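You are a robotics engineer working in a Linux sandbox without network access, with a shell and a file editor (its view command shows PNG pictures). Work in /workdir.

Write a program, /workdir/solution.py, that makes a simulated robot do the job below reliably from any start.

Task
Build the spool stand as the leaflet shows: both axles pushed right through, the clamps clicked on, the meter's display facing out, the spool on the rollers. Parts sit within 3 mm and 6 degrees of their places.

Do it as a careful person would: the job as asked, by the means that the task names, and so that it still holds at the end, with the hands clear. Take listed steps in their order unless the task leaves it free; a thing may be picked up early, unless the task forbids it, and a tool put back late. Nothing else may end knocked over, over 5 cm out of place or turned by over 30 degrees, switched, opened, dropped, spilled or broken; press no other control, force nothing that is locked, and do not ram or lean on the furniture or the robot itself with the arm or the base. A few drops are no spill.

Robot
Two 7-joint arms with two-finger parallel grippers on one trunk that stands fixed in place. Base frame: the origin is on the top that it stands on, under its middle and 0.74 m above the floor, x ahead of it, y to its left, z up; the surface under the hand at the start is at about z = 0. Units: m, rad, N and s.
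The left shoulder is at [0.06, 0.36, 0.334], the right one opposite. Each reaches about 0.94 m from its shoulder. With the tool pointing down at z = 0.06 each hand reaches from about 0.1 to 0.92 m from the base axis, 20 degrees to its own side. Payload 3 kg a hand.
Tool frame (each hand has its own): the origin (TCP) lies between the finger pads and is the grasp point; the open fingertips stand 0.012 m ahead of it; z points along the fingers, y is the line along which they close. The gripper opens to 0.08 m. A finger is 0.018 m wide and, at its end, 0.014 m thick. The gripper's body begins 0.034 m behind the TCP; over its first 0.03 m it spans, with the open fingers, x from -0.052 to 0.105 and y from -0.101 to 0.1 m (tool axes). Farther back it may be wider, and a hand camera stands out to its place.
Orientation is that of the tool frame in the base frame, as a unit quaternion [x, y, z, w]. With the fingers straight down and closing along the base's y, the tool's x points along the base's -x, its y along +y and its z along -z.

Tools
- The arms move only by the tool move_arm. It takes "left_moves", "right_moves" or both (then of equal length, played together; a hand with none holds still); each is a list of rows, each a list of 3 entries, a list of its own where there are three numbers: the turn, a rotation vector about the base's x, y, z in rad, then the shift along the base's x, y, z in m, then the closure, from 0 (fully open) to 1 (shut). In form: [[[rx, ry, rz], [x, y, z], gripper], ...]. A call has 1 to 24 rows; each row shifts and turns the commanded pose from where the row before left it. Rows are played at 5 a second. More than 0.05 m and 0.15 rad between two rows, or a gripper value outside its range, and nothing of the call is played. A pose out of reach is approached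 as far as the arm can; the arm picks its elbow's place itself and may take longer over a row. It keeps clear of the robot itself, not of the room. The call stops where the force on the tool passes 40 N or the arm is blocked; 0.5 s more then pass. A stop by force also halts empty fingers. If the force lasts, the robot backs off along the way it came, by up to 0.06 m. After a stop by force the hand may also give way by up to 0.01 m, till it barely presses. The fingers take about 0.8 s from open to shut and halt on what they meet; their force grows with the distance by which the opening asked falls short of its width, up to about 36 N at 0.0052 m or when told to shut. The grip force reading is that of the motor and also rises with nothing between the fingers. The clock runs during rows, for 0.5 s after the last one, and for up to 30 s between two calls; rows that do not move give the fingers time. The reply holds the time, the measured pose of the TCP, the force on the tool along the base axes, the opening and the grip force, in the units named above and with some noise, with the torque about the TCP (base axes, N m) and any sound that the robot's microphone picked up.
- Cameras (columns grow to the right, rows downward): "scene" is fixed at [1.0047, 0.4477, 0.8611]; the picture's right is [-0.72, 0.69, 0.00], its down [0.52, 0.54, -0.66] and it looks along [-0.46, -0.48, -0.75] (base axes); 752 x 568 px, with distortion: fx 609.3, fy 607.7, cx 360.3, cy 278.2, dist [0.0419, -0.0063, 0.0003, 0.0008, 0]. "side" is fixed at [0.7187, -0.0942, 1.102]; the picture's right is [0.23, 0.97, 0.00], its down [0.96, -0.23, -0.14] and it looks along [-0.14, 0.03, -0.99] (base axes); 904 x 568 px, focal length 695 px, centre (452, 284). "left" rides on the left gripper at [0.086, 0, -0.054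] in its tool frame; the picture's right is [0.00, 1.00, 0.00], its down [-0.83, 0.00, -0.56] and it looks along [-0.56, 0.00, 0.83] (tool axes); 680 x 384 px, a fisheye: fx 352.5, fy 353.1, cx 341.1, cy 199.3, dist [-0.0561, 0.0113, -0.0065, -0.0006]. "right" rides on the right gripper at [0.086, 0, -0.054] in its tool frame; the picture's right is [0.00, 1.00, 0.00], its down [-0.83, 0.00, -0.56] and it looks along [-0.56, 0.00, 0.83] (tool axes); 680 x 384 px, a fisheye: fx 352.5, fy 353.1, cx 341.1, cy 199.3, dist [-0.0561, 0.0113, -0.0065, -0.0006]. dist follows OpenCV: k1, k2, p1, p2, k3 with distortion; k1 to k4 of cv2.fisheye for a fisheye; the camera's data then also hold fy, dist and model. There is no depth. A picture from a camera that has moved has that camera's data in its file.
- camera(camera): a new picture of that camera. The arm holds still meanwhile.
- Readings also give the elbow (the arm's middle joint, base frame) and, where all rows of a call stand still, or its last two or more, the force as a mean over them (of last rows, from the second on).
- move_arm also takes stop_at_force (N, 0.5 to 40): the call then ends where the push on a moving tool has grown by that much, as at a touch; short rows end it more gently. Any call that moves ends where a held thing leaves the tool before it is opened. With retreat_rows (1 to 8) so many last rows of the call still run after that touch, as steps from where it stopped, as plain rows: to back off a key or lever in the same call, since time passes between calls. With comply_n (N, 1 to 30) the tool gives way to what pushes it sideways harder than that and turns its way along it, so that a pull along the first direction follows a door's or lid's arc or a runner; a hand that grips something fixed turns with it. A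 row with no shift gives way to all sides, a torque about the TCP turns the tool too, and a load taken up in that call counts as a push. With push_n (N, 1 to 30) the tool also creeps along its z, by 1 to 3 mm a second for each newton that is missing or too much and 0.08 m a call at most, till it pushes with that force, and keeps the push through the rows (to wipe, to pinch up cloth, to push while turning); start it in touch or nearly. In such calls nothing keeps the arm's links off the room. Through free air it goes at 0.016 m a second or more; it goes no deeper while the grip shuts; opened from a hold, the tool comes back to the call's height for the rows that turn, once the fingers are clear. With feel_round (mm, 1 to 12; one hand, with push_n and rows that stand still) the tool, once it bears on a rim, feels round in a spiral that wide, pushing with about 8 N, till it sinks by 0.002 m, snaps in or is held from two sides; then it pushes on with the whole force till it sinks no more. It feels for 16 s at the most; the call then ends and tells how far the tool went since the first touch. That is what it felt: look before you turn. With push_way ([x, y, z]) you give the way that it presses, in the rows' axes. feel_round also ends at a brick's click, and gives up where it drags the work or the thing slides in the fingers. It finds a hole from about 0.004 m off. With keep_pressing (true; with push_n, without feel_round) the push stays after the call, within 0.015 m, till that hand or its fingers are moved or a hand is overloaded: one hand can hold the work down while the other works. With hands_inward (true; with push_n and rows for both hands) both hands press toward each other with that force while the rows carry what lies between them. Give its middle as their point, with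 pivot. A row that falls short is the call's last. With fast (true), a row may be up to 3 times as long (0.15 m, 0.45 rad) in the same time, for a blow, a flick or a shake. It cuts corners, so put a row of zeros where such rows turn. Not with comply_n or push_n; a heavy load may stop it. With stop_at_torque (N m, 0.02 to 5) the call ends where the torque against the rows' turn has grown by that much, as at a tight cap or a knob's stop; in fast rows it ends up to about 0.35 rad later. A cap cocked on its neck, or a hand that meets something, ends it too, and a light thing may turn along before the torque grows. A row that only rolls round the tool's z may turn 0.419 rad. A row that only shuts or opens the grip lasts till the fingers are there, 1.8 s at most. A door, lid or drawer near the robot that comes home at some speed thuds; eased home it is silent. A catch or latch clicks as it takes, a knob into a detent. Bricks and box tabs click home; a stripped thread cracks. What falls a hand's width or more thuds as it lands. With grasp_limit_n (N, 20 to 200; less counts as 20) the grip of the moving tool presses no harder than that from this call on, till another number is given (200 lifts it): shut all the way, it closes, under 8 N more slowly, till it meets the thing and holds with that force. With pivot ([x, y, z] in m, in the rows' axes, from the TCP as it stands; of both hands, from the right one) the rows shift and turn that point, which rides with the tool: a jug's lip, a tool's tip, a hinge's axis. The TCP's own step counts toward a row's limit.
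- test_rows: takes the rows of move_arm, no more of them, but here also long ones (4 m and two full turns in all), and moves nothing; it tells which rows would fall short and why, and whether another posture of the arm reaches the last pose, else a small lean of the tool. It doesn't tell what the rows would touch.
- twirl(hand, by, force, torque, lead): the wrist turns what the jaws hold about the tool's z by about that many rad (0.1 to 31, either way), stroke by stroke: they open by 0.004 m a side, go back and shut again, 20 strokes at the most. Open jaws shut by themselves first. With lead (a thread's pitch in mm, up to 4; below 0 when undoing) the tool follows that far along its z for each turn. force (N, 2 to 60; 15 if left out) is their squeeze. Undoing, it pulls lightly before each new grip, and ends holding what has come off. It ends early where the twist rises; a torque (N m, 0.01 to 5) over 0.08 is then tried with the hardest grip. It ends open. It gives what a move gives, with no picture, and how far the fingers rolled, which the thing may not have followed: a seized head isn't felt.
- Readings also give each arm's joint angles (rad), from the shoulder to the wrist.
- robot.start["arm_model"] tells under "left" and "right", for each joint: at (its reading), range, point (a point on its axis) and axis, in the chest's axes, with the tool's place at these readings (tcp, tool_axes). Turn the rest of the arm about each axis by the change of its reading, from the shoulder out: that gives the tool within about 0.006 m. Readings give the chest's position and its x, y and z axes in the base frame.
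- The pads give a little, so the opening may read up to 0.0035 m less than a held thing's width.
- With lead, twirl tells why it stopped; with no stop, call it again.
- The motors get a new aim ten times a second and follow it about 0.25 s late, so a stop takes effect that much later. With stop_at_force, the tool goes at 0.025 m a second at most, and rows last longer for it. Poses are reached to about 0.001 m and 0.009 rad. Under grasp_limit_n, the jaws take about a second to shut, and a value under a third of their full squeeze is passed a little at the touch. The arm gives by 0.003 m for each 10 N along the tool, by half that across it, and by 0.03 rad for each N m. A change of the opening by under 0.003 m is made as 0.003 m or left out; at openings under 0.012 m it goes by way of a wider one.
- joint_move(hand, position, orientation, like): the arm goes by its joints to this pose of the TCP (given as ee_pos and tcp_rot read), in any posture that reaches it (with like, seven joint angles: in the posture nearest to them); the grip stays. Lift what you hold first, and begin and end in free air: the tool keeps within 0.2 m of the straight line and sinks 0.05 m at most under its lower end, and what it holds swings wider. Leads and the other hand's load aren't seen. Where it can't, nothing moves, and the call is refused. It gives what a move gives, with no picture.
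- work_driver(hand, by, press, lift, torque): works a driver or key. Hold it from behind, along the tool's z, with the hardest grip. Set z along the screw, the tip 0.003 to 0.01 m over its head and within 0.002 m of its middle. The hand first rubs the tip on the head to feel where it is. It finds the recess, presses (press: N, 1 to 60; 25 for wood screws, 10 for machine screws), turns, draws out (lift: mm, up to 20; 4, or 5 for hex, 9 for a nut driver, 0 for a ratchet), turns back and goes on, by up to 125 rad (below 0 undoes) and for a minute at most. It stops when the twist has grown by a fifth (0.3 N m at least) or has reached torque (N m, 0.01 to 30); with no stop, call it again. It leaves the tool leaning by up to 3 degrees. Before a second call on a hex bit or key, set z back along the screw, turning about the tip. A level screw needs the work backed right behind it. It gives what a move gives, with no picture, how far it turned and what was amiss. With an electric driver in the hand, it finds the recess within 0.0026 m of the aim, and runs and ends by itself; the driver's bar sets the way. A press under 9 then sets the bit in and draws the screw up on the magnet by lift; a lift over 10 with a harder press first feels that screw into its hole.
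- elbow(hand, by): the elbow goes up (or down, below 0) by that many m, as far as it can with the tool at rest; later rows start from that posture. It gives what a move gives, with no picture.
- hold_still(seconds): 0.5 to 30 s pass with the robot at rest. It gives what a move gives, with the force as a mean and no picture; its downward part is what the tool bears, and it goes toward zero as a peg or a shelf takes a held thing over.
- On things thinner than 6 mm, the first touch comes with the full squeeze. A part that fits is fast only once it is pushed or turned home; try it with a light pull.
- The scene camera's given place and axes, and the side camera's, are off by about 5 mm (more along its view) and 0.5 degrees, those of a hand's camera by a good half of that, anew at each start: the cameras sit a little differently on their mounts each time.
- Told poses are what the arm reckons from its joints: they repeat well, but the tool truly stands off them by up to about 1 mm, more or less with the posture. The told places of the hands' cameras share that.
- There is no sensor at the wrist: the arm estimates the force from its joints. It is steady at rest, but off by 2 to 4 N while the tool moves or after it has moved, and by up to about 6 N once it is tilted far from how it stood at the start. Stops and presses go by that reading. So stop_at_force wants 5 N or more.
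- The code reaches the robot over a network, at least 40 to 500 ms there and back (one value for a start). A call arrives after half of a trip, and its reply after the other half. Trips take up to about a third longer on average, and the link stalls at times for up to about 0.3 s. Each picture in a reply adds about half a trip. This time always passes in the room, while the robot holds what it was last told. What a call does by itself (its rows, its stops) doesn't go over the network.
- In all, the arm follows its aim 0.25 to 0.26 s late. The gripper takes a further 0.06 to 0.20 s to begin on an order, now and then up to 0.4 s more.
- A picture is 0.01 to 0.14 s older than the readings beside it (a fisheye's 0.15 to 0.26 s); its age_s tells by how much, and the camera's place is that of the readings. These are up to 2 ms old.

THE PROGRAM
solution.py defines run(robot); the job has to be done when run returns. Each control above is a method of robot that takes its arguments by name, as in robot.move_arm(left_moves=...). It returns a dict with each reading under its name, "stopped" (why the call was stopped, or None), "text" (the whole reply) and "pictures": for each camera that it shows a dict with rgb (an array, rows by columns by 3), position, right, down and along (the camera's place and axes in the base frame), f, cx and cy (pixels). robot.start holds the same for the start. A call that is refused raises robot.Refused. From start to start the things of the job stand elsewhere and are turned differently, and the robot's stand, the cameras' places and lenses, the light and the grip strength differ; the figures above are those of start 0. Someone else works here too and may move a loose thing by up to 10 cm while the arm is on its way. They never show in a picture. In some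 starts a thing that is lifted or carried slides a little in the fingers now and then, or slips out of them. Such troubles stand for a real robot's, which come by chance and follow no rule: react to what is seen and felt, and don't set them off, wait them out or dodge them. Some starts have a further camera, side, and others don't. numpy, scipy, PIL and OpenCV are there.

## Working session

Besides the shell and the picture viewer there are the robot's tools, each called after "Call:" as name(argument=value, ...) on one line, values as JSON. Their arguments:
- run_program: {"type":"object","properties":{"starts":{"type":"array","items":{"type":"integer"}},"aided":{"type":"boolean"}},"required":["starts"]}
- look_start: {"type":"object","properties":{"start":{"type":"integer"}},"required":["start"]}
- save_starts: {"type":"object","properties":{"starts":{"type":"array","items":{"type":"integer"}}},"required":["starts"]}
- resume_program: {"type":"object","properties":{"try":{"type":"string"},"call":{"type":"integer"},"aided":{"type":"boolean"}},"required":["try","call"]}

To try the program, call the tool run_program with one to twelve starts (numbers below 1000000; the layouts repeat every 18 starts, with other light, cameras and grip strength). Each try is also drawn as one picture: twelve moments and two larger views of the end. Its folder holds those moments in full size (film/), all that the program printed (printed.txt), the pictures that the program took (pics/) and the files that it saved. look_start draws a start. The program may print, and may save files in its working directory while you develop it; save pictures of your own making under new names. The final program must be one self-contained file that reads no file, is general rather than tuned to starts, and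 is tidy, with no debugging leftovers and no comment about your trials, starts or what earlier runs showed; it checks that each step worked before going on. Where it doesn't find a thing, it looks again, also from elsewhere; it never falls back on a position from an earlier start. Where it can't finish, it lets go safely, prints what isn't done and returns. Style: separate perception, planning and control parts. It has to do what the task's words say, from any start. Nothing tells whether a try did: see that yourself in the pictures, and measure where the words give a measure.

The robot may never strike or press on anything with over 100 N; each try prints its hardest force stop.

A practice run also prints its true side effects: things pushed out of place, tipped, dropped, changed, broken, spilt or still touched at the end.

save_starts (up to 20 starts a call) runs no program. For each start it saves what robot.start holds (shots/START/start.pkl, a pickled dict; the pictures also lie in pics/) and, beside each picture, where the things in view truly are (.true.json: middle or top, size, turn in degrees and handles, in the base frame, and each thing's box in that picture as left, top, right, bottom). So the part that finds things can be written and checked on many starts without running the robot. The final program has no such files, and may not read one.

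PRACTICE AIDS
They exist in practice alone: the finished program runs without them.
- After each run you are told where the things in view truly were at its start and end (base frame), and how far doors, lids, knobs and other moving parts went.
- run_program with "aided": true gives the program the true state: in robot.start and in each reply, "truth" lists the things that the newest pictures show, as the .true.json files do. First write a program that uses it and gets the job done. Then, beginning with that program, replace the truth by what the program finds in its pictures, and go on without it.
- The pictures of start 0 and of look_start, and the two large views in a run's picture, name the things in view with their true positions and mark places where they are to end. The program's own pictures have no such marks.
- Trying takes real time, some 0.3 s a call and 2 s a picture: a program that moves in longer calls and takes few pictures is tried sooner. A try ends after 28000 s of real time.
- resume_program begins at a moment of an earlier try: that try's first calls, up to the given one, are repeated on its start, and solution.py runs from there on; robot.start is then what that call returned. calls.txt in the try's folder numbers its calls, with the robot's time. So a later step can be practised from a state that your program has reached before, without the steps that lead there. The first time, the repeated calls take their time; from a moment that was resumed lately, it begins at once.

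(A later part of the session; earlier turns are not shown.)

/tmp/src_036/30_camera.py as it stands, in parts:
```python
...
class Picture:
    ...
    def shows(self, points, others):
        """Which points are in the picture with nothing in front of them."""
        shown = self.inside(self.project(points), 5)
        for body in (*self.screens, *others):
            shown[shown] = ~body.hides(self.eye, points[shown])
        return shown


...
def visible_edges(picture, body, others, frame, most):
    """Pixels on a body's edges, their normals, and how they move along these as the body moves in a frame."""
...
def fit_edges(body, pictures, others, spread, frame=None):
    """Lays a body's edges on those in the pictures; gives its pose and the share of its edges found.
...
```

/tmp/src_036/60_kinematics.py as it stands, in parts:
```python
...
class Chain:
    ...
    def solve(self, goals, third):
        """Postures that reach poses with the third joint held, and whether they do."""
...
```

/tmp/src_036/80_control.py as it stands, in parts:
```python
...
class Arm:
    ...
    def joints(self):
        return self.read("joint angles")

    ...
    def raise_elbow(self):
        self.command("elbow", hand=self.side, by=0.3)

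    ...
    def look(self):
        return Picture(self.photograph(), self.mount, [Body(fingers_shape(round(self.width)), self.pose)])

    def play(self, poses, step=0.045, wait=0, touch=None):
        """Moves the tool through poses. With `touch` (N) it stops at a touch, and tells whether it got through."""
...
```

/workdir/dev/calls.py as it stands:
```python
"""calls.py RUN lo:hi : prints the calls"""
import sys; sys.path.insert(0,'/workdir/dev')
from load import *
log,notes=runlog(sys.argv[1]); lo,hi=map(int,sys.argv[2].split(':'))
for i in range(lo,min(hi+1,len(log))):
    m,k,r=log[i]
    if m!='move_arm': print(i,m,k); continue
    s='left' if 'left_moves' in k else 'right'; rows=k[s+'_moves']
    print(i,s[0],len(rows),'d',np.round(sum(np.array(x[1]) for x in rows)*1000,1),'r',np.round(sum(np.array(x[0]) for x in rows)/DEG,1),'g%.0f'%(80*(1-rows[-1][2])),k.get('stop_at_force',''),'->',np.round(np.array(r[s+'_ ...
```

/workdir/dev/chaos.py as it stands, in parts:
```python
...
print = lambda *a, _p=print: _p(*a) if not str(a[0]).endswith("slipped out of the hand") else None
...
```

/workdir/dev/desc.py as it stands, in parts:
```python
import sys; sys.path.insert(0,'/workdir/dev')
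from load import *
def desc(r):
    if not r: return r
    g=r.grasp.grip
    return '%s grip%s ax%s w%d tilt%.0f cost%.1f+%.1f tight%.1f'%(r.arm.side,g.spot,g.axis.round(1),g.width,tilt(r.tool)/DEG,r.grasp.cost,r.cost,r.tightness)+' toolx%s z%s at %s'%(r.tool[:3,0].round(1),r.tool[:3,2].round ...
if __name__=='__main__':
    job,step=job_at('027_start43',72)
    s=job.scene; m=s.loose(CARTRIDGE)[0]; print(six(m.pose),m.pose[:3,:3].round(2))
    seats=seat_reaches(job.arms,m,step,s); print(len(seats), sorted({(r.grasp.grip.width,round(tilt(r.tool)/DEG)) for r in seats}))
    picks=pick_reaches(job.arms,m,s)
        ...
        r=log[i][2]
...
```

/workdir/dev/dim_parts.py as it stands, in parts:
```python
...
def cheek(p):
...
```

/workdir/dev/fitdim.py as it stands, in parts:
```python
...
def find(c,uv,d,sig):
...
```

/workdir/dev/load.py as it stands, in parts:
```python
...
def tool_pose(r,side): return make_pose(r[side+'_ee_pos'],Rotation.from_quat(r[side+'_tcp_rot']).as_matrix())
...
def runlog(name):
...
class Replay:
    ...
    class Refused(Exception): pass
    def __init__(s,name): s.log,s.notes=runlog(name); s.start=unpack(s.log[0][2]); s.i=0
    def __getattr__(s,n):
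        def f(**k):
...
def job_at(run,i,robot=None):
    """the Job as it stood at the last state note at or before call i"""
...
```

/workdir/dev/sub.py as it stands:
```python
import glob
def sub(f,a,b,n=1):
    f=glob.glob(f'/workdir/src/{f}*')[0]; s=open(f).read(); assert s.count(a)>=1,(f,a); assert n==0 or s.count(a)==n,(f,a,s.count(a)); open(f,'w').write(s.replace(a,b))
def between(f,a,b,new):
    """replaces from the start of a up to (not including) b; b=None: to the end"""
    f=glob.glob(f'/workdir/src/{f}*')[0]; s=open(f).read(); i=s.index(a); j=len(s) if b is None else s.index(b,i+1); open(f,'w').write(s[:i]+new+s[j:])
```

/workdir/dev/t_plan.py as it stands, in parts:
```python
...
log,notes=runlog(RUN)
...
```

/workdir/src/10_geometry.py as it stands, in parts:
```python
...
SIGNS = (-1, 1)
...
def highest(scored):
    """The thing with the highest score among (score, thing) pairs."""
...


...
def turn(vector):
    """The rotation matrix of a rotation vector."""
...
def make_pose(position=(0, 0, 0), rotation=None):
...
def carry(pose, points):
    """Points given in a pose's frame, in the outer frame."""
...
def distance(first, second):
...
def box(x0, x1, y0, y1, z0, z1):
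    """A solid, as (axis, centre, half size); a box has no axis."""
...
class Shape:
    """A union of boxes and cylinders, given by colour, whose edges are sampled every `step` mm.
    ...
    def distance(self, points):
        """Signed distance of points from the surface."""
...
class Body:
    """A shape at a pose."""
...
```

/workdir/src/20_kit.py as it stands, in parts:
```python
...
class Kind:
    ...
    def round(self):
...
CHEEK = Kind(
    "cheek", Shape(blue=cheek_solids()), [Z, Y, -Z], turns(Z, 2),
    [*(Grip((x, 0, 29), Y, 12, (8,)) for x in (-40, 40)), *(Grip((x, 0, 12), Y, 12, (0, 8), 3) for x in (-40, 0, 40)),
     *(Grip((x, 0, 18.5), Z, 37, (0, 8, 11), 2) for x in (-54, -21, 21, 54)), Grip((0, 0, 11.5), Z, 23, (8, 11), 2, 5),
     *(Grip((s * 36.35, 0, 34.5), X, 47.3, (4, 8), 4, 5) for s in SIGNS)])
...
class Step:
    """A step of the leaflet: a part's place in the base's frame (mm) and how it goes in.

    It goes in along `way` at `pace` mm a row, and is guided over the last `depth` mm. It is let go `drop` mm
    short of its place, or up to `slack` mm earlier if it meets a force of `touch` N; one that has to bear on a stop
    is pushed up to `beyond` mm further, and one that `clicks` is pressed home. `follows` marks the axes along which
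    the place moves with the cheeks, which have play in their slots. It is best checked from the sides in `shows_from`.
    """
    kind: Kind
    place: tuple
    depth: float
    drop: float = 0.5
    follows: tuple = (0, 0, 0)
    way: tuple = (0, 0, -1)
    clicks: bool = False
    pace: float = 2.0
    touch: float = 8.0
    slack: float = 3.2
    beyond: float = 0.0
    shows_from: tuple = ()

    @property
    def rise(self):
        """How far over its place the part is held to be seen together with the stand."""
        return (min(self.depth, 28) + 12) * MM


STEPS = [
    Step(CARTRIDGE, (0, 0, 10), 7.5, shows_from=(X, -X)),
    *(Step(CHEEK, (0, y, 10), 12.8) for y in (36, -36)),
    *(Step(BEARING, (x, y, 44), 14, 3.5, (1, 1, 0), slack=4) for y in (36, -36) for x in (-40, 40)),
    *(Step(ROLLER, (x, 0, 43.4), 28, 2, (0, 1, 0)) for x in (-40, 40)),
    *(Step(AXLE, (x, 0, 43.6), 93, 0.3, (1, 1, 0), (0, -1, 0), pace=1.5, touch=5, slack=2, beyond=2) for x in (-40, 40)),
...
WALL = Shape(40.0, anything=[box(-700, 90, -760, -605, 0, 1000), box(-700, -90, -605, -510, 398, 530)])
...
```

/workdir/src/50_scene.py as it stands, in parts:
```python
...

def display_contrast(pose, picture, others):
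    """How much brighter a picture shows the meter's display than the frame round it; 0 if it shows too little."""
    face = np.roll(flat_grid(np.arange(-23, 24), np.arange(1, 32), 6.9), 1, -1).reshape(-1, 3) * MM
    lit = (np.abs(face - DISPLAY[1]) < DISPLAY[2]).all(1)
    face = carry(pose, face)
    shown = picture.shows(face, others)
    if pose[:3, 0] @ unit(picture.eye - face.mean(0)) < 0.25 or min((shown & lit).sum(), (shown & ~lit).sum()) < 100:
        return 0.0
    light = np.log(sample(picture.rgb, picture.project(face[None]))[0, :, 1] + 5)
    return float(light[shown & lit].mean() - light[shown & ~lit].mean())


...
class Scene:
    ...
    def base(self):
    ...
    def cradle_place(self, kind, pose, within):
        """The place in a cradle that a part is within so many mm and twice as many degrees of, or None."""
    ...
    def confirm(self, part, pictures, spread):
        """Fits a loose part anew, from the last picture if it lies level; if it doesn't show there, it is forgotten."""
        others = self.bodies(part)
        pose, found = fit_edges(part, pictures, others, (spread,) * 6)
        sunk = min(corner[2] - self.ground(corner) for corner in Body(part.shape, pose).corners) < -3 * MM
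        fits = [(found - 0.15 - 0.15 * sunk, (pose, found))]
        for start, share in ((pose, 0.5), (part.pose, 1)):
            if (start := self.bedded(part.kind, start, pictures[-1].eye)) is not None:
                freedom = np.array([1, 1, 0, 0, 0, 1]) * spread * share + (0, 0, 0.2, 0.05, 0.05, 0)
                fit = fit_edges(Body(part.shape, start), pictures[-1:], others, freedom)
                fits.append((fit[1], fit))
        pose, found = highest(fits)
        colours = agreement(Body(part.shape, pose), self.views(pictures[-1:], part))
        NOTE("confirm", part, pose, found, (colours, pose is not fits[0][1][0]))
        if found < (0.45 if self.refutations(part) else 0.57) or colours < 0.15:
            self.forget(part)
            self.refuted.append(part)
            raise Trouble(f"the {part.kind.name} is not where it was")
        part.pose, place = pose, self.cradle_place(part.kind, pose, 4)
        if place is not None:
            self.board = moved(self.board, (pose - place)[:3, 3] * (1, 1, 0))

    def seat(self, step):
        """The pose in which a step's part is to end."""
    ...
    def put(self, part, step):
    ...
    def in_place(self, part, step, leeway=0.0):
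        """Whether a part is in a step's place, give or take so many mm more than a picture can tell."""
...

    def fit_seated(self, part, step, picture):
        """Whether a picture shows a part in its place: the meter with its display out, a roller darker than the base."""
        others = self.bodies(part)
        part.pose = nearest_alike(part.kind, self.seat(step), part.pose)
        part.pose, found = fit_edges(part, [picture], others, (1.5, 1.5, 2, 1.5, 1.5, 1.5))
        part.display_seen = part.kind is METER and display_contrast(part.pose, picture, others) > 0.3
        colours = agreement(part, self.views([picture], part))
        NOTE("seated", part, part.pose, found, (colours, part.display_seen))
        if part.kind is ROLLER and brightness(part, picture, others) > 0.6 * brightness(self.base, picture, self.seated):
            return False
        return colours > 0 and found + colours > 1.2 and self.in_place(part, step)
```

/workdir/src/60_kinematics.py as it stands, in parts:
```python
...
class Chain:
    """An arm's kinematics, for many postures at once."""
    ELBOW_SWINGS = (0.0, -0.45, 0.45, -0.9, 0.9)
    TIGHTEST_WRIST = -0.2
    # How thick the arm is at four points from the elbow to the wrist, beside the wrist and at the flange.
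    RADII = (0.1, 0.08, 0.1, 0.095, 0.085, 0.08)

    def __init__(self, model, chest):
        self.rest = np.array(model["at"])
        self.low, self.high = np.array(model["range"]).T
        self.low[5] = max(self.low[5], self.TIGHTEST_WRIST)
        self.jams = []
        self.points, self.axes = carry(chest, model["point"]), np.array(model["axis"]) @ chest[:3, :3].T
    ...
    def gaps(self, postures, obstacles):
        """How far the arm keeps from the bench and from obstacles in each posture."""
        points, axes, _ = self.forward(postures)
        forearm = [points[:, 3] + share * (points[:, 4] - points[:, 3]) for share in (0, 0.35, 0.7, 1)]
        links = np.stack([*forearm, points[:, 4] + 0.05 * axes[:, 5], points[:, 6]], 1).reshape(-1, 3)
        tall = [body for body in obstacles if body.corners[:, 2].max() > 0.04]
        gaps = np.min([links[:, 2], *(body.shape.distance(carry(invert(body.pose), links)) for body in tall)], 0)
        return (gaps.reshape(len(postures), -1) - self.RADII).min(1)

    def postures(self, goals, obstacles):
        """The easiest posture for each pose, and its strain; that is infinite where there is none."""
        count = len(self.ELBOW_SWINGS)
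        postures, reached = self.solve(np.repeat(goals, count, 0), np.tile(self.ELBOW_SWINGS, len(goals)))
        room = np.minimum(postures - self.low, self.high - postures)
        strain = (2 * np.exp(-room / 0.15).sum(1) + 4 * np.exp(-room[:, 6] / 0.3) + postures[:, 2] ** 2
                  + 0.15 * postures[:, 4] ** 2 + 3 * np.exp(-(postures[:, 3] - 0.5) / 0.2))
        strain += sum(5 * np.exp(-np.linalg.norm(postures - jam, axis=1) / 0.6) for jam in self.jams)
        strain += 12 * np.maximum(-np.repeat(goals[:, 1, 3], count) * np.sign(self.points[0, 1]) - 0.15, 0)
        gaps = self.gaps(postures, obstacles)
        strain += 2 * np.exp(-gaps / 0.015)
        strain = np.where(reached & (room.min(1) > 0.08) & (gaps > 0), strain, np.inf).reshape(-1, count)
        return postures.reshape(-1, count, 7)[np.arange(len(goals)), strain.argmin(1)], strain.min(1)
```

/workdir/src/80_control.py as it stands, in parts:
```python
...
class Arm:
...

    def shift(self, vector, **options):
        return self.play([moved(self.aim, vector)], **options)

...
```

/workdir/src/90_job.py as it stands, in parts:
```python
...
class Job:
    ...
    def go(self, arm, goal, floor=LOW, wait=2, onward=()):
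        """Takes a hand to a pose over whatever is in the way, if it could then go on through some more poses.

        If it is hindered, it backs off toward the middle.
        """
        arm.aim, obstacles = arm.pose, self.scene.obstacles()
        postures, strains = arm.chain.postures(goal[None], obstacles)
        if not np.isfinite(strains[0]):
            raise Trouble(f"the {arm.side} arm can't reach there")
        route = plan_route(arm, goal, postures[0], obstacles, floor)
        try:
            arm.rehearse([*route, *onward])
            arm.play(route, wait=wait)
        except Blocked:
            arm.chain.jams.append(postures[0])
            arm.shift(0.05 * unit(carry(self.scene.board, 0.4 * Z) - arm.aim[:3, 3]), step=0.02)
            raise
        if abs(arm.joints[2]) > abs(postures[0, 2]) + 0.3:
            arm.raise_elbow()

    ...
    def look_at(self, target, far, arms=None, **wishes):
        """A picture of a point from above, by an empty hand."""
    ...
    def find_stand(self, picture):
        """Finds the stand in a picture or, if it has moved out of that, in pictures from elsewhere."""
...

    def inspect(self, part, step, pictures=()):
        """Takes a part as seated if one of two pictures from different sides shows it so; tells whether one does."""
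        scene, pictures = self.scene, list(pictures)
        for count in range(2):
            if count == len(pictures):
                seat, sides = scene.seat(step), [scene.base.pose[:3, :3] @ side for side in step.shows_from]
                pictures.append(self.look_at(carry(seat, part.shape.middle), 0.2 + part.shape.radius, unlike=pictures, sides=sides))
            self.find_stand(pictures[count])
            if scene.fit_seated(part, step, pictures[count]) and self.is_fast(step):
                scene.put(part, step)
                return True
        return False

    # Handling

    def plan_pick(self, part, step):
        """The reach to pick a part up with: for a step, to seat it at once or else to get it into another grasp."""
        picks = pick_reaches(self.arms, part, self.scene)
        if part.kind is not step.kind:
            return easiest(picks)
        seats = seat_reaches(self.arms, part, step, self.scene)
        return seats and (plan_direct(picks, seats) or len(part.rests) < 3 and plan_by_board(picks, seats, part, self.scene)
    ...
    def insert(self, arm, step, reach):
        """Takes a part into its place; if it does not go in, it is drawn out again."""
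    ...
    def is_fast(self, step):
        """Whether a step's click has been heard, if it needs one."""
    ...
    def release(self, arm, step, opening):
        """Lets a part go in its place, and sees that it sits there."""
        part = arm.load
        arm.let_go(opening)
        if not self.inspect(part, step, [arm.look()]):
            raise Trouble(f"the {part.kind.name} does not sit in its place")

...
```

View /tmp/s.png

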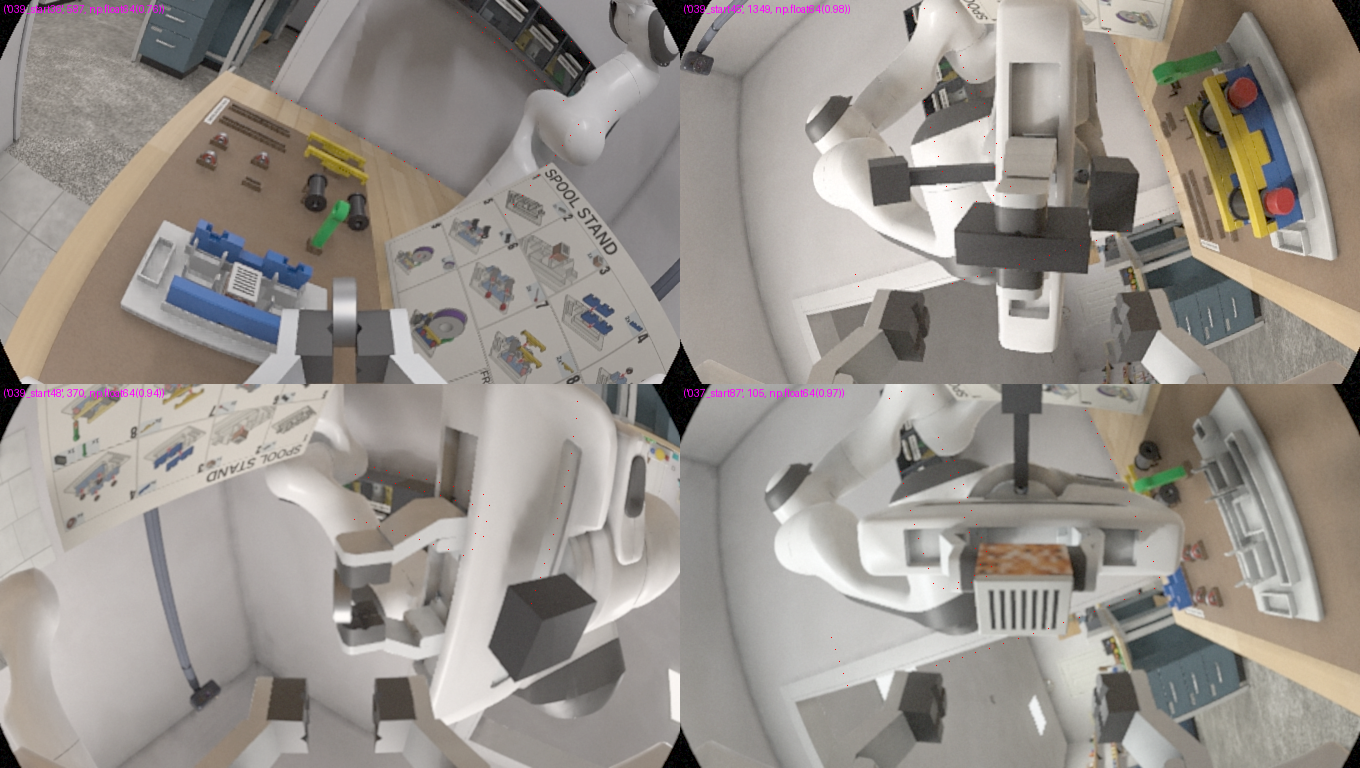

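```bash
cd /workdir && export OMP_NUM_THREADS=1 && cat > /tmp/el2.py <<'E'
import sys; sys.path.insert(0,'/workdir/dev')
from load import *
np.set_printoptions(precision=3,suppress=True,linewidth=200)
rows=pickle.load(open('/tmp/el.pkl','rb'))
P=np.vstack([r[3] for r in rows]); A=np.vstack([r[4] for r in rows]); bl=np.concatenate([r[2] for r in rows]); names=np.concatenate([[r[0]]*len(r[2]) for r in rows]); Q=np.vstack([r[1] for r in rows])
def spheres():
    e,w,a4,a5,a6=P[:,3],P[:,4],A[:,3],A[:,4],A[:,5]
    return np.stack([e+0.05*a4,e-0.05*a4,w-0.33*a5,w-0.24*a5,w-0.2*a5+0.04*a6,w-0.13*a5+0.07*a6,w-0.06*a5+0.08*a6,w+0.08*a6],1),np.array([.062,.062,.062,.062,.05,.04,.045,.055])
S,R=spheres()
print(np.linalg.norm(P[0,4]-0.384*A[0,4]-P[0,3]))
def gaps(x1,y1,z0,z1):
    sh=Shape(40.,anything=[box(-700,x1,-605,y1,z0,z1)])
    return sh.distance(S.reshape(-1,3)).reshape(len(S),-1)-R
g=gaps(-90,-510,398,530)
for i in np.flatnonzero(bl): print(names[i],g[i],S[i,g[i].argmin()])
ok=np.flatnonzero(~bl); ok=ok[np.argsort(g[ok].min(1))][:14]
print()
for i in ok: print(names[i],bl[i-1],g[i],S[i,g[i].argmin()])
E
python /tmp/el2.py
```

```text
0.08250185277531648
039_start36 [0.104 0.017 0.028 0.016 0.042 0.085 0.121 0.155] [-0.086 -0.432  0.47 ]
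039_start45 [0.094 0.002 0.055 0.03  0.088 0.155 0.197 0.225] [-0.229 -0.467  0.578]
039_start45 [ 0.096  0.022  0.029 -0.002  0.037  0.079  0.101  0.122] [-0.133 -0.45   0.519]
039_start45 [0.102 0.019 0.032 0.027 0.079 0.124 0.148 0.172] [-0.259 -0.466  0.598]
039_start45 [0.105 0.018 0.035 0.034 0.084 0.129 0.157 0.183] [-0.242 -0.458  0.591]
039_start45 [0.103 0.02  0.031 0.019 0.057 0.101 0.127 0.153] [-0.112 -0.429  0.492]
039_start45 [0.103 0.019 0.031 0.02  0.058 0.102 0.129 0.156] [-0.244 -0.458  0.593]
039_start45 [0.104 0.019 0.032 0.024 0.063 0.107 0.135 0.162] [-0.24  -0.456  0.59 ]
039_start45 [0.104 0.019 0.033 0.024 0.063 0.107 0.136 0.163] [-0.238 -0.455  0.59 ]
039_start45 [0.094 0.008 0.023 0.02  0.061 0.108 0.14  0.169] [-0.236 -0.465  0.584]
039_start45 [0.119 0.02  0.065 0.087 0.153 0.228 0.276 0.309] [-0.156 -0.428  0.518]
039_start45 [ 0.099 -0.     0.049  0.067  0.102  0.155  0.199  0.235] [-0.183 -0.45   0.542]
039_start48 [ 0.093 -0.007  0.05   0.08   0.143  0.214  0.255  0.283] [-0.189 -0.457  0.547]
037_start87 [0.099 0.006 0.063 0.067 0.129 0.196 0.231 0.249] [-0.308 -0.477  0.59 ]

039_start37 False [ 0.091  0.007  0.012 -0.003  0.027  0.075  0.115  0.151] [-0.086 -0.451  0.466]
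039_start45 False [ 0.099 -0.001  0.049  0.066  0.102  0.155  0.199  0.235] [-0.183 -0.45   0.542]
039_start45 False [ 0.099 -0.001  0.049  0.066  0.102  0.155  0.199  0.235] [-0.183 -0.45   0.542]
039_start45 False [ 0.099 -0.001  0.049  0.066  0.102  0.155  0.199  0.235] [-0.183 -0.45   0.542]
039_start45 False [ 0.099 -0.001  0.049  0.066  0.102  0.155  0.199  0.235] [-0.183 -0.45   0.542]
039_start45 False [ 0.099 -0.001  0.049  0.066  0.102  0.155  0.199  0.235] [-0.183 -0.45   0.542]
039_start45 False [ 0.099 -0.001  0.049  0.066  0.102  0.155  0.199  0.235] [-0.183 -0.45   0.542]
039_start45 False [ 0.099 -0.001  0.049  0.066  0.102  0.155  0.199  0.235] [-0.183 -0.45   0.542]
039_start45 False [ 0.099 -0.001  0.049  0.066  0.102  0.155  0.199  0.235] [-0.183 -0.45   0.542]
039_start45 False [ 0.099 -0.001  0.049  0.066  0.102  0.155  0.199  0.235] [-0.183 -0.45   0.542]
039_start45 False [ 0.099 -0.001  0.049  0.066  0.102  0.155  0.199  0.235] [-0.183 -0.45   0.542]
039_start45 False [ 0.099 -0.001  0.049  0.066  0.102  0.155  0.199  0.235] [-0.183 -0.45   0.542]
039_start45 False [ 0.1   -0.     0.05   0.067  0.103  0.156  0.2    0.236] [-0.182 -0.449  0.542]
039_start45 False [ 0.1   -0.     0.05   0.067  0.103  0.156  0.2    0.235] [-0.182 -0.449  0.542]
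```

```bash
cd /workdir && export OMP_NUM_THREADS=1 && cp -r src /tmp/src_039 && cat dev/t_plan.py && python - <<'E'
import sys; sys.path.insert(0,'/workdir/dev')
from sub import *
# seat checks
sub('20','''which have play in their slots. It is best checked from the sides in `shows_from`.
''','''which have play in their slots. It is best checked from the sides in `shows_from`;
    in its place it shows at least the share of its edges and the agreement in colours that `shows` gives.
''')
sub('20','''    shows_from: tuple = ()
''','''    shows_from: tuple = ()
    shows: tuple = (0.68, 0.35)
''')
sub('20',"7.5, shows_from=(X, -X)),","7.5, shows_from=(X, -X), shows=(0.75, 0.35)),")
sub('20',"(0, y, 10), 12.8) for","(0, y, 10), 12.8, shows=(0.57, 0.35)) for")
sub('20',"28, 2, (0, 1, 0)) for","28, 2, (0, 1, 0), shows=(0.66, 0.7)) for")
sub('50',"return colours > 0 and found + colours > 1.2 and self.in_place(part, step)","return found > step.shows[0] and colours > step.shows[1] and self.in_place(part, step)")
sub('50',"def fit_seated(self, part, step, picture):","def fit_seated(self, part, step, picture, spread):")
sub('50',"[picture], others, (1.5, 1.5, 2, 1.5, 1.5, 1.5))","[picture], others, (1.5, 1.5, 2, spread, spread, spread))")
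between('90','    def inspect(self','    # Handling','''    def inspect(self, part, step, picture=None):
        """Takes a part as seated if pictures from two sides show it so, and tells whether they do.

        One of them is enough if the first is given, by the hand that has put the part there.
        """
        scene, placed = self.scene, bool(picture)
        pictures, sides = [picture] * placed, [scene.base.pose[:3, :3] @ side for side in step.shows_from]
        for count in range(2):
            if count == len(pictures):
                middle = carry(scene.seat(step), part.shape.middle)
                pictures.append(self.look_at(middle, 0.2 + part.shape.radius, unlike=pictures, sides=sides))
            self.find_stand(pictures[count])
            sits = scene.fit_seated(part, step, pictures[count], 1.5 if placed else 5) and self.is_fast(step)
            if sits == placed:
                break
        if sits:
            scene.put(part, step)
        return sits

''')
sub('90',"self.inspect(part, step, [arm.look()])","self.inspect(part, step, arm.look())")
# the cheek's way up
sub('50','''def display_contrast(''','''def turned_over(body, turned):
    """A body's pose after a half turn about its middle."""
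    return body.pose @ make_pose(body.shape.middle - turned @ body.shape.middle, turned)


def right_way_up(cheek, found, picture, others):
    """A cheek's fit, or that of it turned over if this is better; with its notches in view it has more edges to find."""
    over, found_over = fit_edges(Body(cheek.shape, turned_over(cheek, turn(np.pi * X))), [picture], others, (2,) * 6)
    edges, edges_over = (len(visible_edges(picture, Body(cheek.shape, pose), others, pose, 5000)[0]) + 1
                         for pose in (cheek.pose, over))
    gain = found_over - found + np.clip(0.75 * np.log(edges_over / edges), -0.3, 0.3)
    return (over, found_over) if gain > 0 else (cheek.pose, found)


def display_contrast(''')
sub('50','''        pose, found = highest(fits)
        colours''','''        pose, found = highest(fits)
        if part.kind is CHEEK and self.cradle_place(CHEEK, pose, 4) is None:
            pose, found = right_way_up(Body(part.shape, pose), found, pictures[-1], others)
        colours''')
# the forearm
between('60','    # How thick','\n    def __init__','''    # How thick the arm is at both sides of the elbow, at four points of the forearm, beside the wrist and at the flange.
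    RADII = (0.075, 0.075, 0.07, 0.08, 0.1, 0.095, 0.085, 0.08)
''')
between('60','        forearm = [','        tall =','''        elbow = [points[:, 3] + side * 0.06 * axes[:, 3] for side in SIGNS]
        forearm = [points[:, 4] - back * axes[:, 4] for back in (0.33, 0.24, 0.12, 0)]
        links = np.stack([*elbow, *forearm, points[:, 4] + 0.05 * axes[:, 5], points[:, 6]], 1).reshape(-1, 3)
''')
between('60','        """The easiest posture',None,'''        """The posture that the arm would take for each pose, and its strain; that is infinite where it can't."""
        count = len(self.ELBOW_SWINGS)
        postures, reached = self.solve(np.repeat(goals, count, 0), np.tile(self.ELBOW_SWINGS, len(goals)))
        room = np.minimum(postures - self.low, self.high - postures)
        strain = (2 * np.exp(-room / 0.15).sum(1) + 4 * np.exp(-room[:, 6] / 0.3) + postures[:, 2] ** 2
                  + 0.15 * postures[:, 4] ** 2 + 3 * np.exp(-(postures[:, 3] - 0.5) / 0.2))
        strain = np.where(reached & (room.min(1) > 0.08), strain, np.inf).reshape(-1, count)
        postures, strain = postures.reshape(-1, count, 7)[np.arange(len(goals)), strain.argmin(1)], strain.min(1)
        strain += sum(5 * np.exp(-np.linalg.norm(postures - jam, axis=1) / 0.6) for jam in self.jams)
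        strain += 12 * np.maximum(-goals[:, 1, 3] * np.sign(self.points[0, 1]) - 0.15, 0)
        gaps = self.gaps(postures, obstacles)
        return postures, np.where(gaps > 0, strain + 2 * np.exp(-np.abs(gaps) / 0.015), np.inf)
''')
E
cat > /tmp/el3.py <<'E'
import sys; sys.path.insert(0,'/workdir/dev')
from load import *
for name in sys.argv[1:]:
    name=name.split('/')[-1]; log,notes=runlog(name); job,_=job_at(name,100); a=job.arms[1]
    I=[i for i,(m,k,r) in enumerate(log) if m=='move_arm' and 'right_moves' in k]
    Q=np.array([log[i][2]['right_joint angles'] for i in I]); bl=np.array(['blocked' in (log[i][2].get('stopped') or '') for i in I])
    T=np.array([tool_pose(log[i][2],'right') for i in I]); W=[Body(WALL,job.scene.board)]
    g=a.chain.gaps(Q,W); P,s=a.chain.postures(T,W)
    print(name,len(I),'neg actual',(g[~bl]<0).sum(),'infeasible',np.isinf(s[~bl]).sum(),[I[k] for k in np.flatnonzero(np.isinf(s)&~bl)][:8],'blocked: gap',np.round(g[bl]*1000),'strain',np.round(s[bl],1))
E
python /tmp/el3.py runs/039_start{36,45,48} runs/037*
```

```text
"""t_plan.py [kinds] : planning-level simulation of recoveries from every way of lying"""
import sys; sys.path.insert(0,'/workdir/dev')
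from load import *
from desc import desc
RUN='026_start27'
log,notes=runlog(RUN)
ends={}
for n in notes:
    if n[1]=='state': ends[n[4]]=n[0]
FIRST={'cartridge':0,'cheek':2,'bearing':5,'roller':8,'axle':10,'clamp':12,'guide':13,'meter':14,'spool':15}
def short(r): g=r.grasp.grip; return '%s%s%d%s/%d'%(r.arm.side[0],'XYZ'[np.abs(g.axis).argmax()],g.width,tuple(g.spot),tilt(r.tool)/DEG)
def sim(name,up,yaw,xy):
    k=FIRST[name]; job,_=job_at(RUN,ends[k-1] if k else [n[0] for n in notes if n[1]=='state'][0]); step=STEPS[k]; s=job.scene; kind=KIND[name]
    for a in job.arms: a.load=None
    part=min(s.loose(kind),key=lambda p:distance(p.pose,s.seat(step))); part.held=False
    R=turn(yaw*Z)@turn(swing(unit(up),Z)); b=Body(kind.shape,make_pose(np.r_[xy,0]-R@kind.shape.middle,R))
    part.pose=moved(b.pose,(s.ground(b.middle)-b.corners[:,2].min())*Z)
    if part.gap(s.bodies(part),0.01)<1*MM: return None
    out=[]
    for _ in range(5):
        reach=job.plan_pick(part,step)
        if not reach: return False,out+['NO PICK']
        arm=reach.arm; arm.load,arm.grasp,part.held=part,reach.grasp,True; out.append(short(reach))
        if plan_seat(arm,step,s): return True,out
        seats=seat_reaches(job.arms,part,step,s)
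        r=len(part.rests)<3 and plan_rest(arm,part,arm.grasp,s,seats)
        if not r:
            p=plan_handover([Reach(arm,arm.grasp,arm.pose,0.0,None)],seats,part.shape,s)
            if p: return True,out+['hand',short(p[1])]
            r=plan_rest(arm,part,arm.grasp,s); out.append('any')
            if not r: return False,out+['NO REST']
        out.append('rest'); part.pose=r.tool@invert(arm.grasp.pose); part.pose=moved(part.pose,(BOARD_TOP-part.corners[:,2].min())*Z); part.rests+=(part.middle,); part.held=False; arm.load=None
    return False,out
if __name__=='__main__':
    rng=np.random.default_rng(1); N=int(sys.argv[1])
    for name in sys.argv[2:] or FIRST:
        kind=KIND[name]
        for up in kind.rests:
            res=[]; t=time.time()
            while len(res)<N:
                xy=np.array([rng.uniform(.33,.63),rng.uniform(-.42,.35)]); yaw=rng.uniform(0,6.28)
                r=sim(name,up,yaw,xy)
                if r is not None: res.append((r,xy,yaw))
            print(name,up,'ok %d/%d'%(sum(r[0][0] for r in res),N),'picks',[sum(x[0] in'lr' and x!='rest' for x in r[0][1]) for r in res],'hand',sum('hand' in r[0][1] for r in res),'%.0fs'%((time.time()-t)/N),flush=True)
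            for r,xy,yaw in res:
                if not r[0]: print('    ',xy,'%.0f'%(yaw/DEG),' '.join(r[1])[:150])
039_start36 354 neg actual 2 infeasible 1 [665] blocked: gap [-12.] strain [inf]
039_start45 358 neg actual 29 infeasible 19 [298, 300, 307, 309, 310, 317, 319, 326] blocked: gap [-19. -39.   0.  -1. -15. -13.  -7.  -6. -12.  -3. -23.] strain [0.4 inf 0.4 0.4 inf inf 1.8 1.8 1.2 inf 0.6]
039_start48 370 neg actual 3 infeasible 1 [693] blocked: gap [-30.] strain [0.2]
037_start101 311 neg actual 0 infeasible 0 [] blocked: gap [] strain []
037_start106 291 neg actual 0 infeasible 0 [] blocked: gap [] strain []
037_start80 186 neg actual 0 infeasible 0 [] blocked: gap [] strain []
037_start82 317 neg actual 0 infeasible 0 [] blocked: gap [] strain []
037_start83 365 neg actual 0 infeasible 0 [] blocked: gap [] strain []
037_start87 252 neg actual 1 infeasible 0 [] blocked: gap [-15.] strain [0.1]
037_start89 255 neg actual 1 infeasible 0 [] blocked: gap [] strain []
037_start90 98 neg actual 0 infeasible 0 [] blocked: gap [] strain []
037_start91 200 neg actual 0 infeasible 0 [] blocked: gap [] strain []
037_start93 329 neg actual 0 infeasible 0 [] blocked: gap [] strain []
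037_start95 341 neg actual 0 infeasible 0 [] blocked: gap [] strain []
037_start96 233 neg actual 0 infeasible 2 [309, 310] blocked: gap [] strain []
```

```bash
cd /workdir && export OMP_NUM_THREADS=1 && python - <<'E'
import sys; sys.path.insert(0,'/workdir/dev')
from sub import *
between('60','        """The posture that the arm would',None,'''        """The posture that the arm would take for each pose, and its strain; that is infinite where it can't.

        The arm picks its elbow's place without regard to obstacles, and may swing it a little further than reckoned.
        """
        count, rows = len(self.ELBOW_SWINGS), np.arange(len(goals))
        postures, reached = self.solve(np.repeat(goals, count, 0), np.tile(self.ELBOW_SWINGS, len(goals)))
        room = np.minimum(postures - self.low, self.high - postures)
        strain = (2 * np.exp(-room / 0.15).sum(1) + 4 * np.exp(-room[:, 6] / 0.3) + postures[:, 2] ** 2
                  + 0.15 * postures[:, 4] ** 2 + 3 * np.exp(-(postures[:, 3] - 0.5) / 0.2))
        strain = np.where(reached & (room.min(1) > 0.08), strain, np.inf).reshape(-1, count)
        gaps, best = self.gaps(postures, obstacles).reshape(-1, count), strain.argmin(1)
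        postures, gap = postures.reshape(-1, count, 7)[rows, best], gaps[rows, best]
        likely = np.isfinite(strain) & (np.abs(self.ELBOW_SWINGS - postures[:, 2:3]) < 0.5)
        strain = strain.min(1) + 2 * np.exp(-np.abs(gap) / 0.015) - 50 * np.minimum(gaps * likely, 0).min(1)
        strain += sum(5 * np.exp(-np.linalg.norm(postures - jam, axis=1) / 0.6) for jam in self.jams)
        strain += 12 * np.maximum(-goals[:, 1, 3] * np.sign(self.points[0, 1]) - 0.15, 0)
        return postures, np.where(gap > 0, strain, np.inf)

    def may_touch(self, poses, obstacle):
        """Whether the elbow could swing against an obstacle in some poses."""
        postures, reached = self.solve(np.repeat(poses, 2, 0), np.tile((-0.7, 0.7), len(poses)))
        return (self.gaps(postures, [obstacle])[reached] < 0).any()
''')
sub('90','''            arm.play(route, wait=wait)
''','''            arm.travel(route, Body(WALL, self.scene.board), wait)
''')
sub('80','''    def shift(self''','''    def travel(self, route, wall, wait):
        """Plays a route; close to the wall it goes in stages, and the elbow is raised whenever it comes near that."""
        stage = 5 if self.chain.may_touch(np.array(route), wall) else len(route)
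        for first in range(0, len(route), stage):
            self.play(route[first:first + stage], wait=wait * (first + stage >= len(route)))
            if self.chain.gaps(self.joints[None], [wall])[0] < 0.025 and abs(self.joints[2]) > 0.1:
                self.raise_elbow()

    def shift(self''')
E
cat > /tmp/el4.py <<'E'
import sys; sys.path.insert(0,'/workdir/dev')
from load import *
for name in sys.argv[1:]:
    name=name.split('/')[-1]; log,notes=runlog(name); job,_=job_at(name,100); W=Body(WALL,job.scene.board)
    for a in job.arms:
        I=[i for i,(m,k,r) in enumerate(log) if m=='move_arm' and a.side+'_moves' in k]
        Q=np.array([log[i][2][a.side+'_joint angles'] for i in I]); T=np.array([tool_pose(log[i][2],a.side) for i in I])
        g=a.chain.gaps(Q,[W]); P,s=a.chain.postures(T,[W])
        print(name,a.side,len(I),'may touch',sum(a.chain.may_touch(t[None],W) for t in T),'raise',((g<0.025)&(np.abs(Q[:,2])>0.1)).sum(),'strain',np.percentile(s[np.isfinite(s)],[50,90,100]))
E
python /tmp/el4.py runs/037_start{80,87,90,91,101}; python dev/calls.py 039_start45 262:300 | grep -v test_rows | cut -c1-150; python - <<'E'
import sys; sys.path.insert(0,'/workdir/dev')
from load import *
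log,_=runlog('039_start45')
for i in range(262,302):
    if 'right_joint angles' in log[i][2] and log[i][0]!='camera': print(i,log[i][0],np.array(log[i][2]['right_joint angles']))
E
```

```text
037_start80 left 125 may touch 89 raise 67 strain [0.05 0.56 1.27]
037_start80 right 186 may touch 39 raise 4 strain [0.09 0.58 3.35]
037_start87 left 47 may touch 12 raise 2 strain [0.05 0.4  1.83]
037_start87 right 252 may touch 55 raise 4 strain [0.15 0.59 1.86]
037_start90 left 72 may touch 41 raise 31 strain [0.05 0.29 1.31]
037_start90 right 98 may touch 2 raise 7 strain [0.06 0.26 0.91]
037_start91 left 146 may touch 81 raise 70 strain [0.08 0.8  1.64]
037_start91 right 200 may touch 38 raise 3 strain [0.09 0.59 3.11]
037_start101 left 81 may touch 12 raise 12 strain [0.07 0.61 2.07]
037_start101 right 311 may touch 20 raise 1 strain [0.09 0.5  1.31]
262 l 3 d [-7.2 73.3  9.4] r [-0.6  1.1 10.4] g54  -> [480.7 419.4 329.9] F [1.3, -1.7, 0.2] w54.4  
264 r 10 d [ 137.2   15.7 -126.6] r [-0.  25.1  0.8] g0  -> [ 618.5 -383.   203.7] F [1.2, -1.9, -0.8] w0.0  
265 camera {'camera': 'right'}
267 r 24 d [ 22.6 -39.9 -11.6] r [ 57.  -22.7 138.7] g0  -> [ 635.3 -409.4  196.7] F [0.1, -0.9, 1.9] w0.0 stopped in row 20 (right hand): the arm  
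268 r 3 d [-16.3  42.1  21.4] r [0. 0. 0.] g0  -> [ 618.6 -367.9  218.1] F [1.3, -0.7, 1.1] w0.0  
270 r 18 d [-98.9 -18.3   1.1] r [ -27.8   -9.  -108.7] g0  -> [ 519.7 -386.2  218.9] F [0.9, -1.2, 0.2] w0.0  
271 elbow {'hand': 'right', 'by': 0.3}
272 camera {'camera': 'right'}
274 r 24 d [ -11.1  -39.4 -152. ] r [ 39.5 -38.1  77.8] g53  -> [ 510.6 -414.7   90.5] F [-0.5, -0.2, -0.1] w52.6 stopped in row 23 (right hand): the 
275 r 3 d [-2.9 39.6 30.3] r [0. 0. 0.] g53  -> [ 507.2 -375.2  121. ] F [0.2, 1.0, 0.0] w52.6  
277 r 19 d [-53.4 -11.   75.1] r [-20.2   1.3 -82.6] g53  -> [ 454.  -385.1  195.9] F [1.9, -0.2, -0.1] w52.6  
278 camera {'camera': 'right'}
280 r 16 d [  54.9  -27.2 -120.9] r [-2.4  0.9 90.5] g57  -> [ 508.5 -412.    75.7] F [0.9, 0.4, 0.7] w56.6  
281 elbow {'hand': 'right', 'by': 0.3}
282 camera {'camera': 'right'}
283 r 3 d [ -0.4   2.6 -13.6] r [ 0.6 -0.4  0. ] g57  -> [ 507.9 -409.8   62. ] F [1.4, -1.0, -0.3] w56.6  
284 r 9 d [  0.2   6.3 -30. ] r [0. 0. 0.] g57 8 -> [ 510.3 -398.8   57.8] F [1.4, -0.7, 0.2] w56.6 stopped in row 6 (right hand): the arm w 
286 r 18 d [-57.7  12.5 142.2] r [  0.6  -5.7 -90.4] g57  -> [ 452.9 -386.   200.2] F [1.7, -1.6, -0.8] w56.6  
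287 camera {'camera': 'right'}
289 r 16 d [  55.7  -26.  -124.2] r [-2.2  1.5 90.6] g57  -> [ 509.1 -412.3   75.5] F [-0.5, -1.5, 0.9] w56.6  
290 elbow {'hand': 'right', 'by': 0.3}
291 camera {'camera': 'right'}
292 r 3 d [  0.    2.7 -14.4] r [ 0.5 -0.8  0. ] g57  -> [ 509.2 -409.4   61.1] F [0.7, -0.2, -0.2] w56.6  
293 r 9 d [  0.2   6.  -28.9] r [0. 0. 0.] g57 8 -> [ 511.2 -406.2   39.9] F [0.4, 0.6, -0.1] w56.6 stopped in row 9 (right hand): the arm w 
295 r 19 d [-58.5  20.2 160.3] r [  1.3  -4.6 -90.3] g57  -> [ 452.1 -386.4  200.1] F [0.4, -0.2, 0.0] w56.6  
296 camera {'camera': 'right'}
298 r 22 d [  57.3  -38.9 -129.8] r [ 23.  -18.2  86.3] g57  -> [ 510.3 -425.2   69.4] F [0.3, 1.1, 1.1] w56.6  
299 camera {'camera': 'right'}
300 r 3 d [ -0.5   7.9 -11.9] r [-1.9 -0.2  0.1] g57  -> [ 509.1 -416.8   58.7] F [-0.2, 0.1, 1.0] w56.6  
262 move_arm [-0.27 -0.38  0.17  2.47  0.07  1.05 -0.15]
264 move_arm [-0.2   0.44  0.19  1.76 -0.09  1.39  0.02]
267 move_arm [-0.52  0.45  0.46  1.83 -0.12  1.21 -1.97]
268 move_arm [-0.5   0.36  0.49  1.9  -0.07  1.21 -1.92]
270 move_arm [-0.39 -0.05  0.33  2.43  0.02  0.85 -0.07]
271 elbow [-0.39 -0.05  0.33  2.43  0.02  0.85 -0.07]
274 move_arm [-0.68  0.31  0.44  2.42  0.54  0.68 -2.17]
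275 move_arm [-0.65  0.2   0.49  2.47  0.6   0.71 -2.12]
277 move_arm [-0.65 -0.35  0.71  2.86  0.64  0.35 -0.52]
280 move_arm [-0.56  0.29  0.4   2.52  0.22  0.39 -1.97]
281 elbow [-0.56  0.29  0.4   2.52  0.22  0.39 -1.97]
283 move_arm [-0.6   0.34  0.43  2.52  0.19  0.35 -1.95]
284 move_arm [-0.57  0.35  0.43  2.53  0.18  0.32 -1.92]
286 move_arm [-0.63 -0.36  0.69  2.86  0.64  0.36 -0.52]
289 move_arm [-0.54  0.29  0.38  2.52  0.22  0.41 -1.96]
290 elbow [-0.54  0.29  0.38  2.52  0.22  0.41 -1.96]
292 move_arm [-0.54  0.33  0.38  2.52  0.23  0.35 -1.97]
293 move_arm [-0.43  0.39  0.29  2.5   0.3   0.29 -2.02]
295 move_arm [-0.48 -0.34  0.51  2.88  0.48  0.34 -0.41]
298 move_arm [-0.56  0.34  0.31  2.42  0.63  0.61 -2.4 ]
300 move_arm [-0.53  0.36  0.31  2.44  0.62  0.55 -2.37]
301 move_arm [-0.42  0.38  0.22  2.42  0.69  0.55 -2.42]
```

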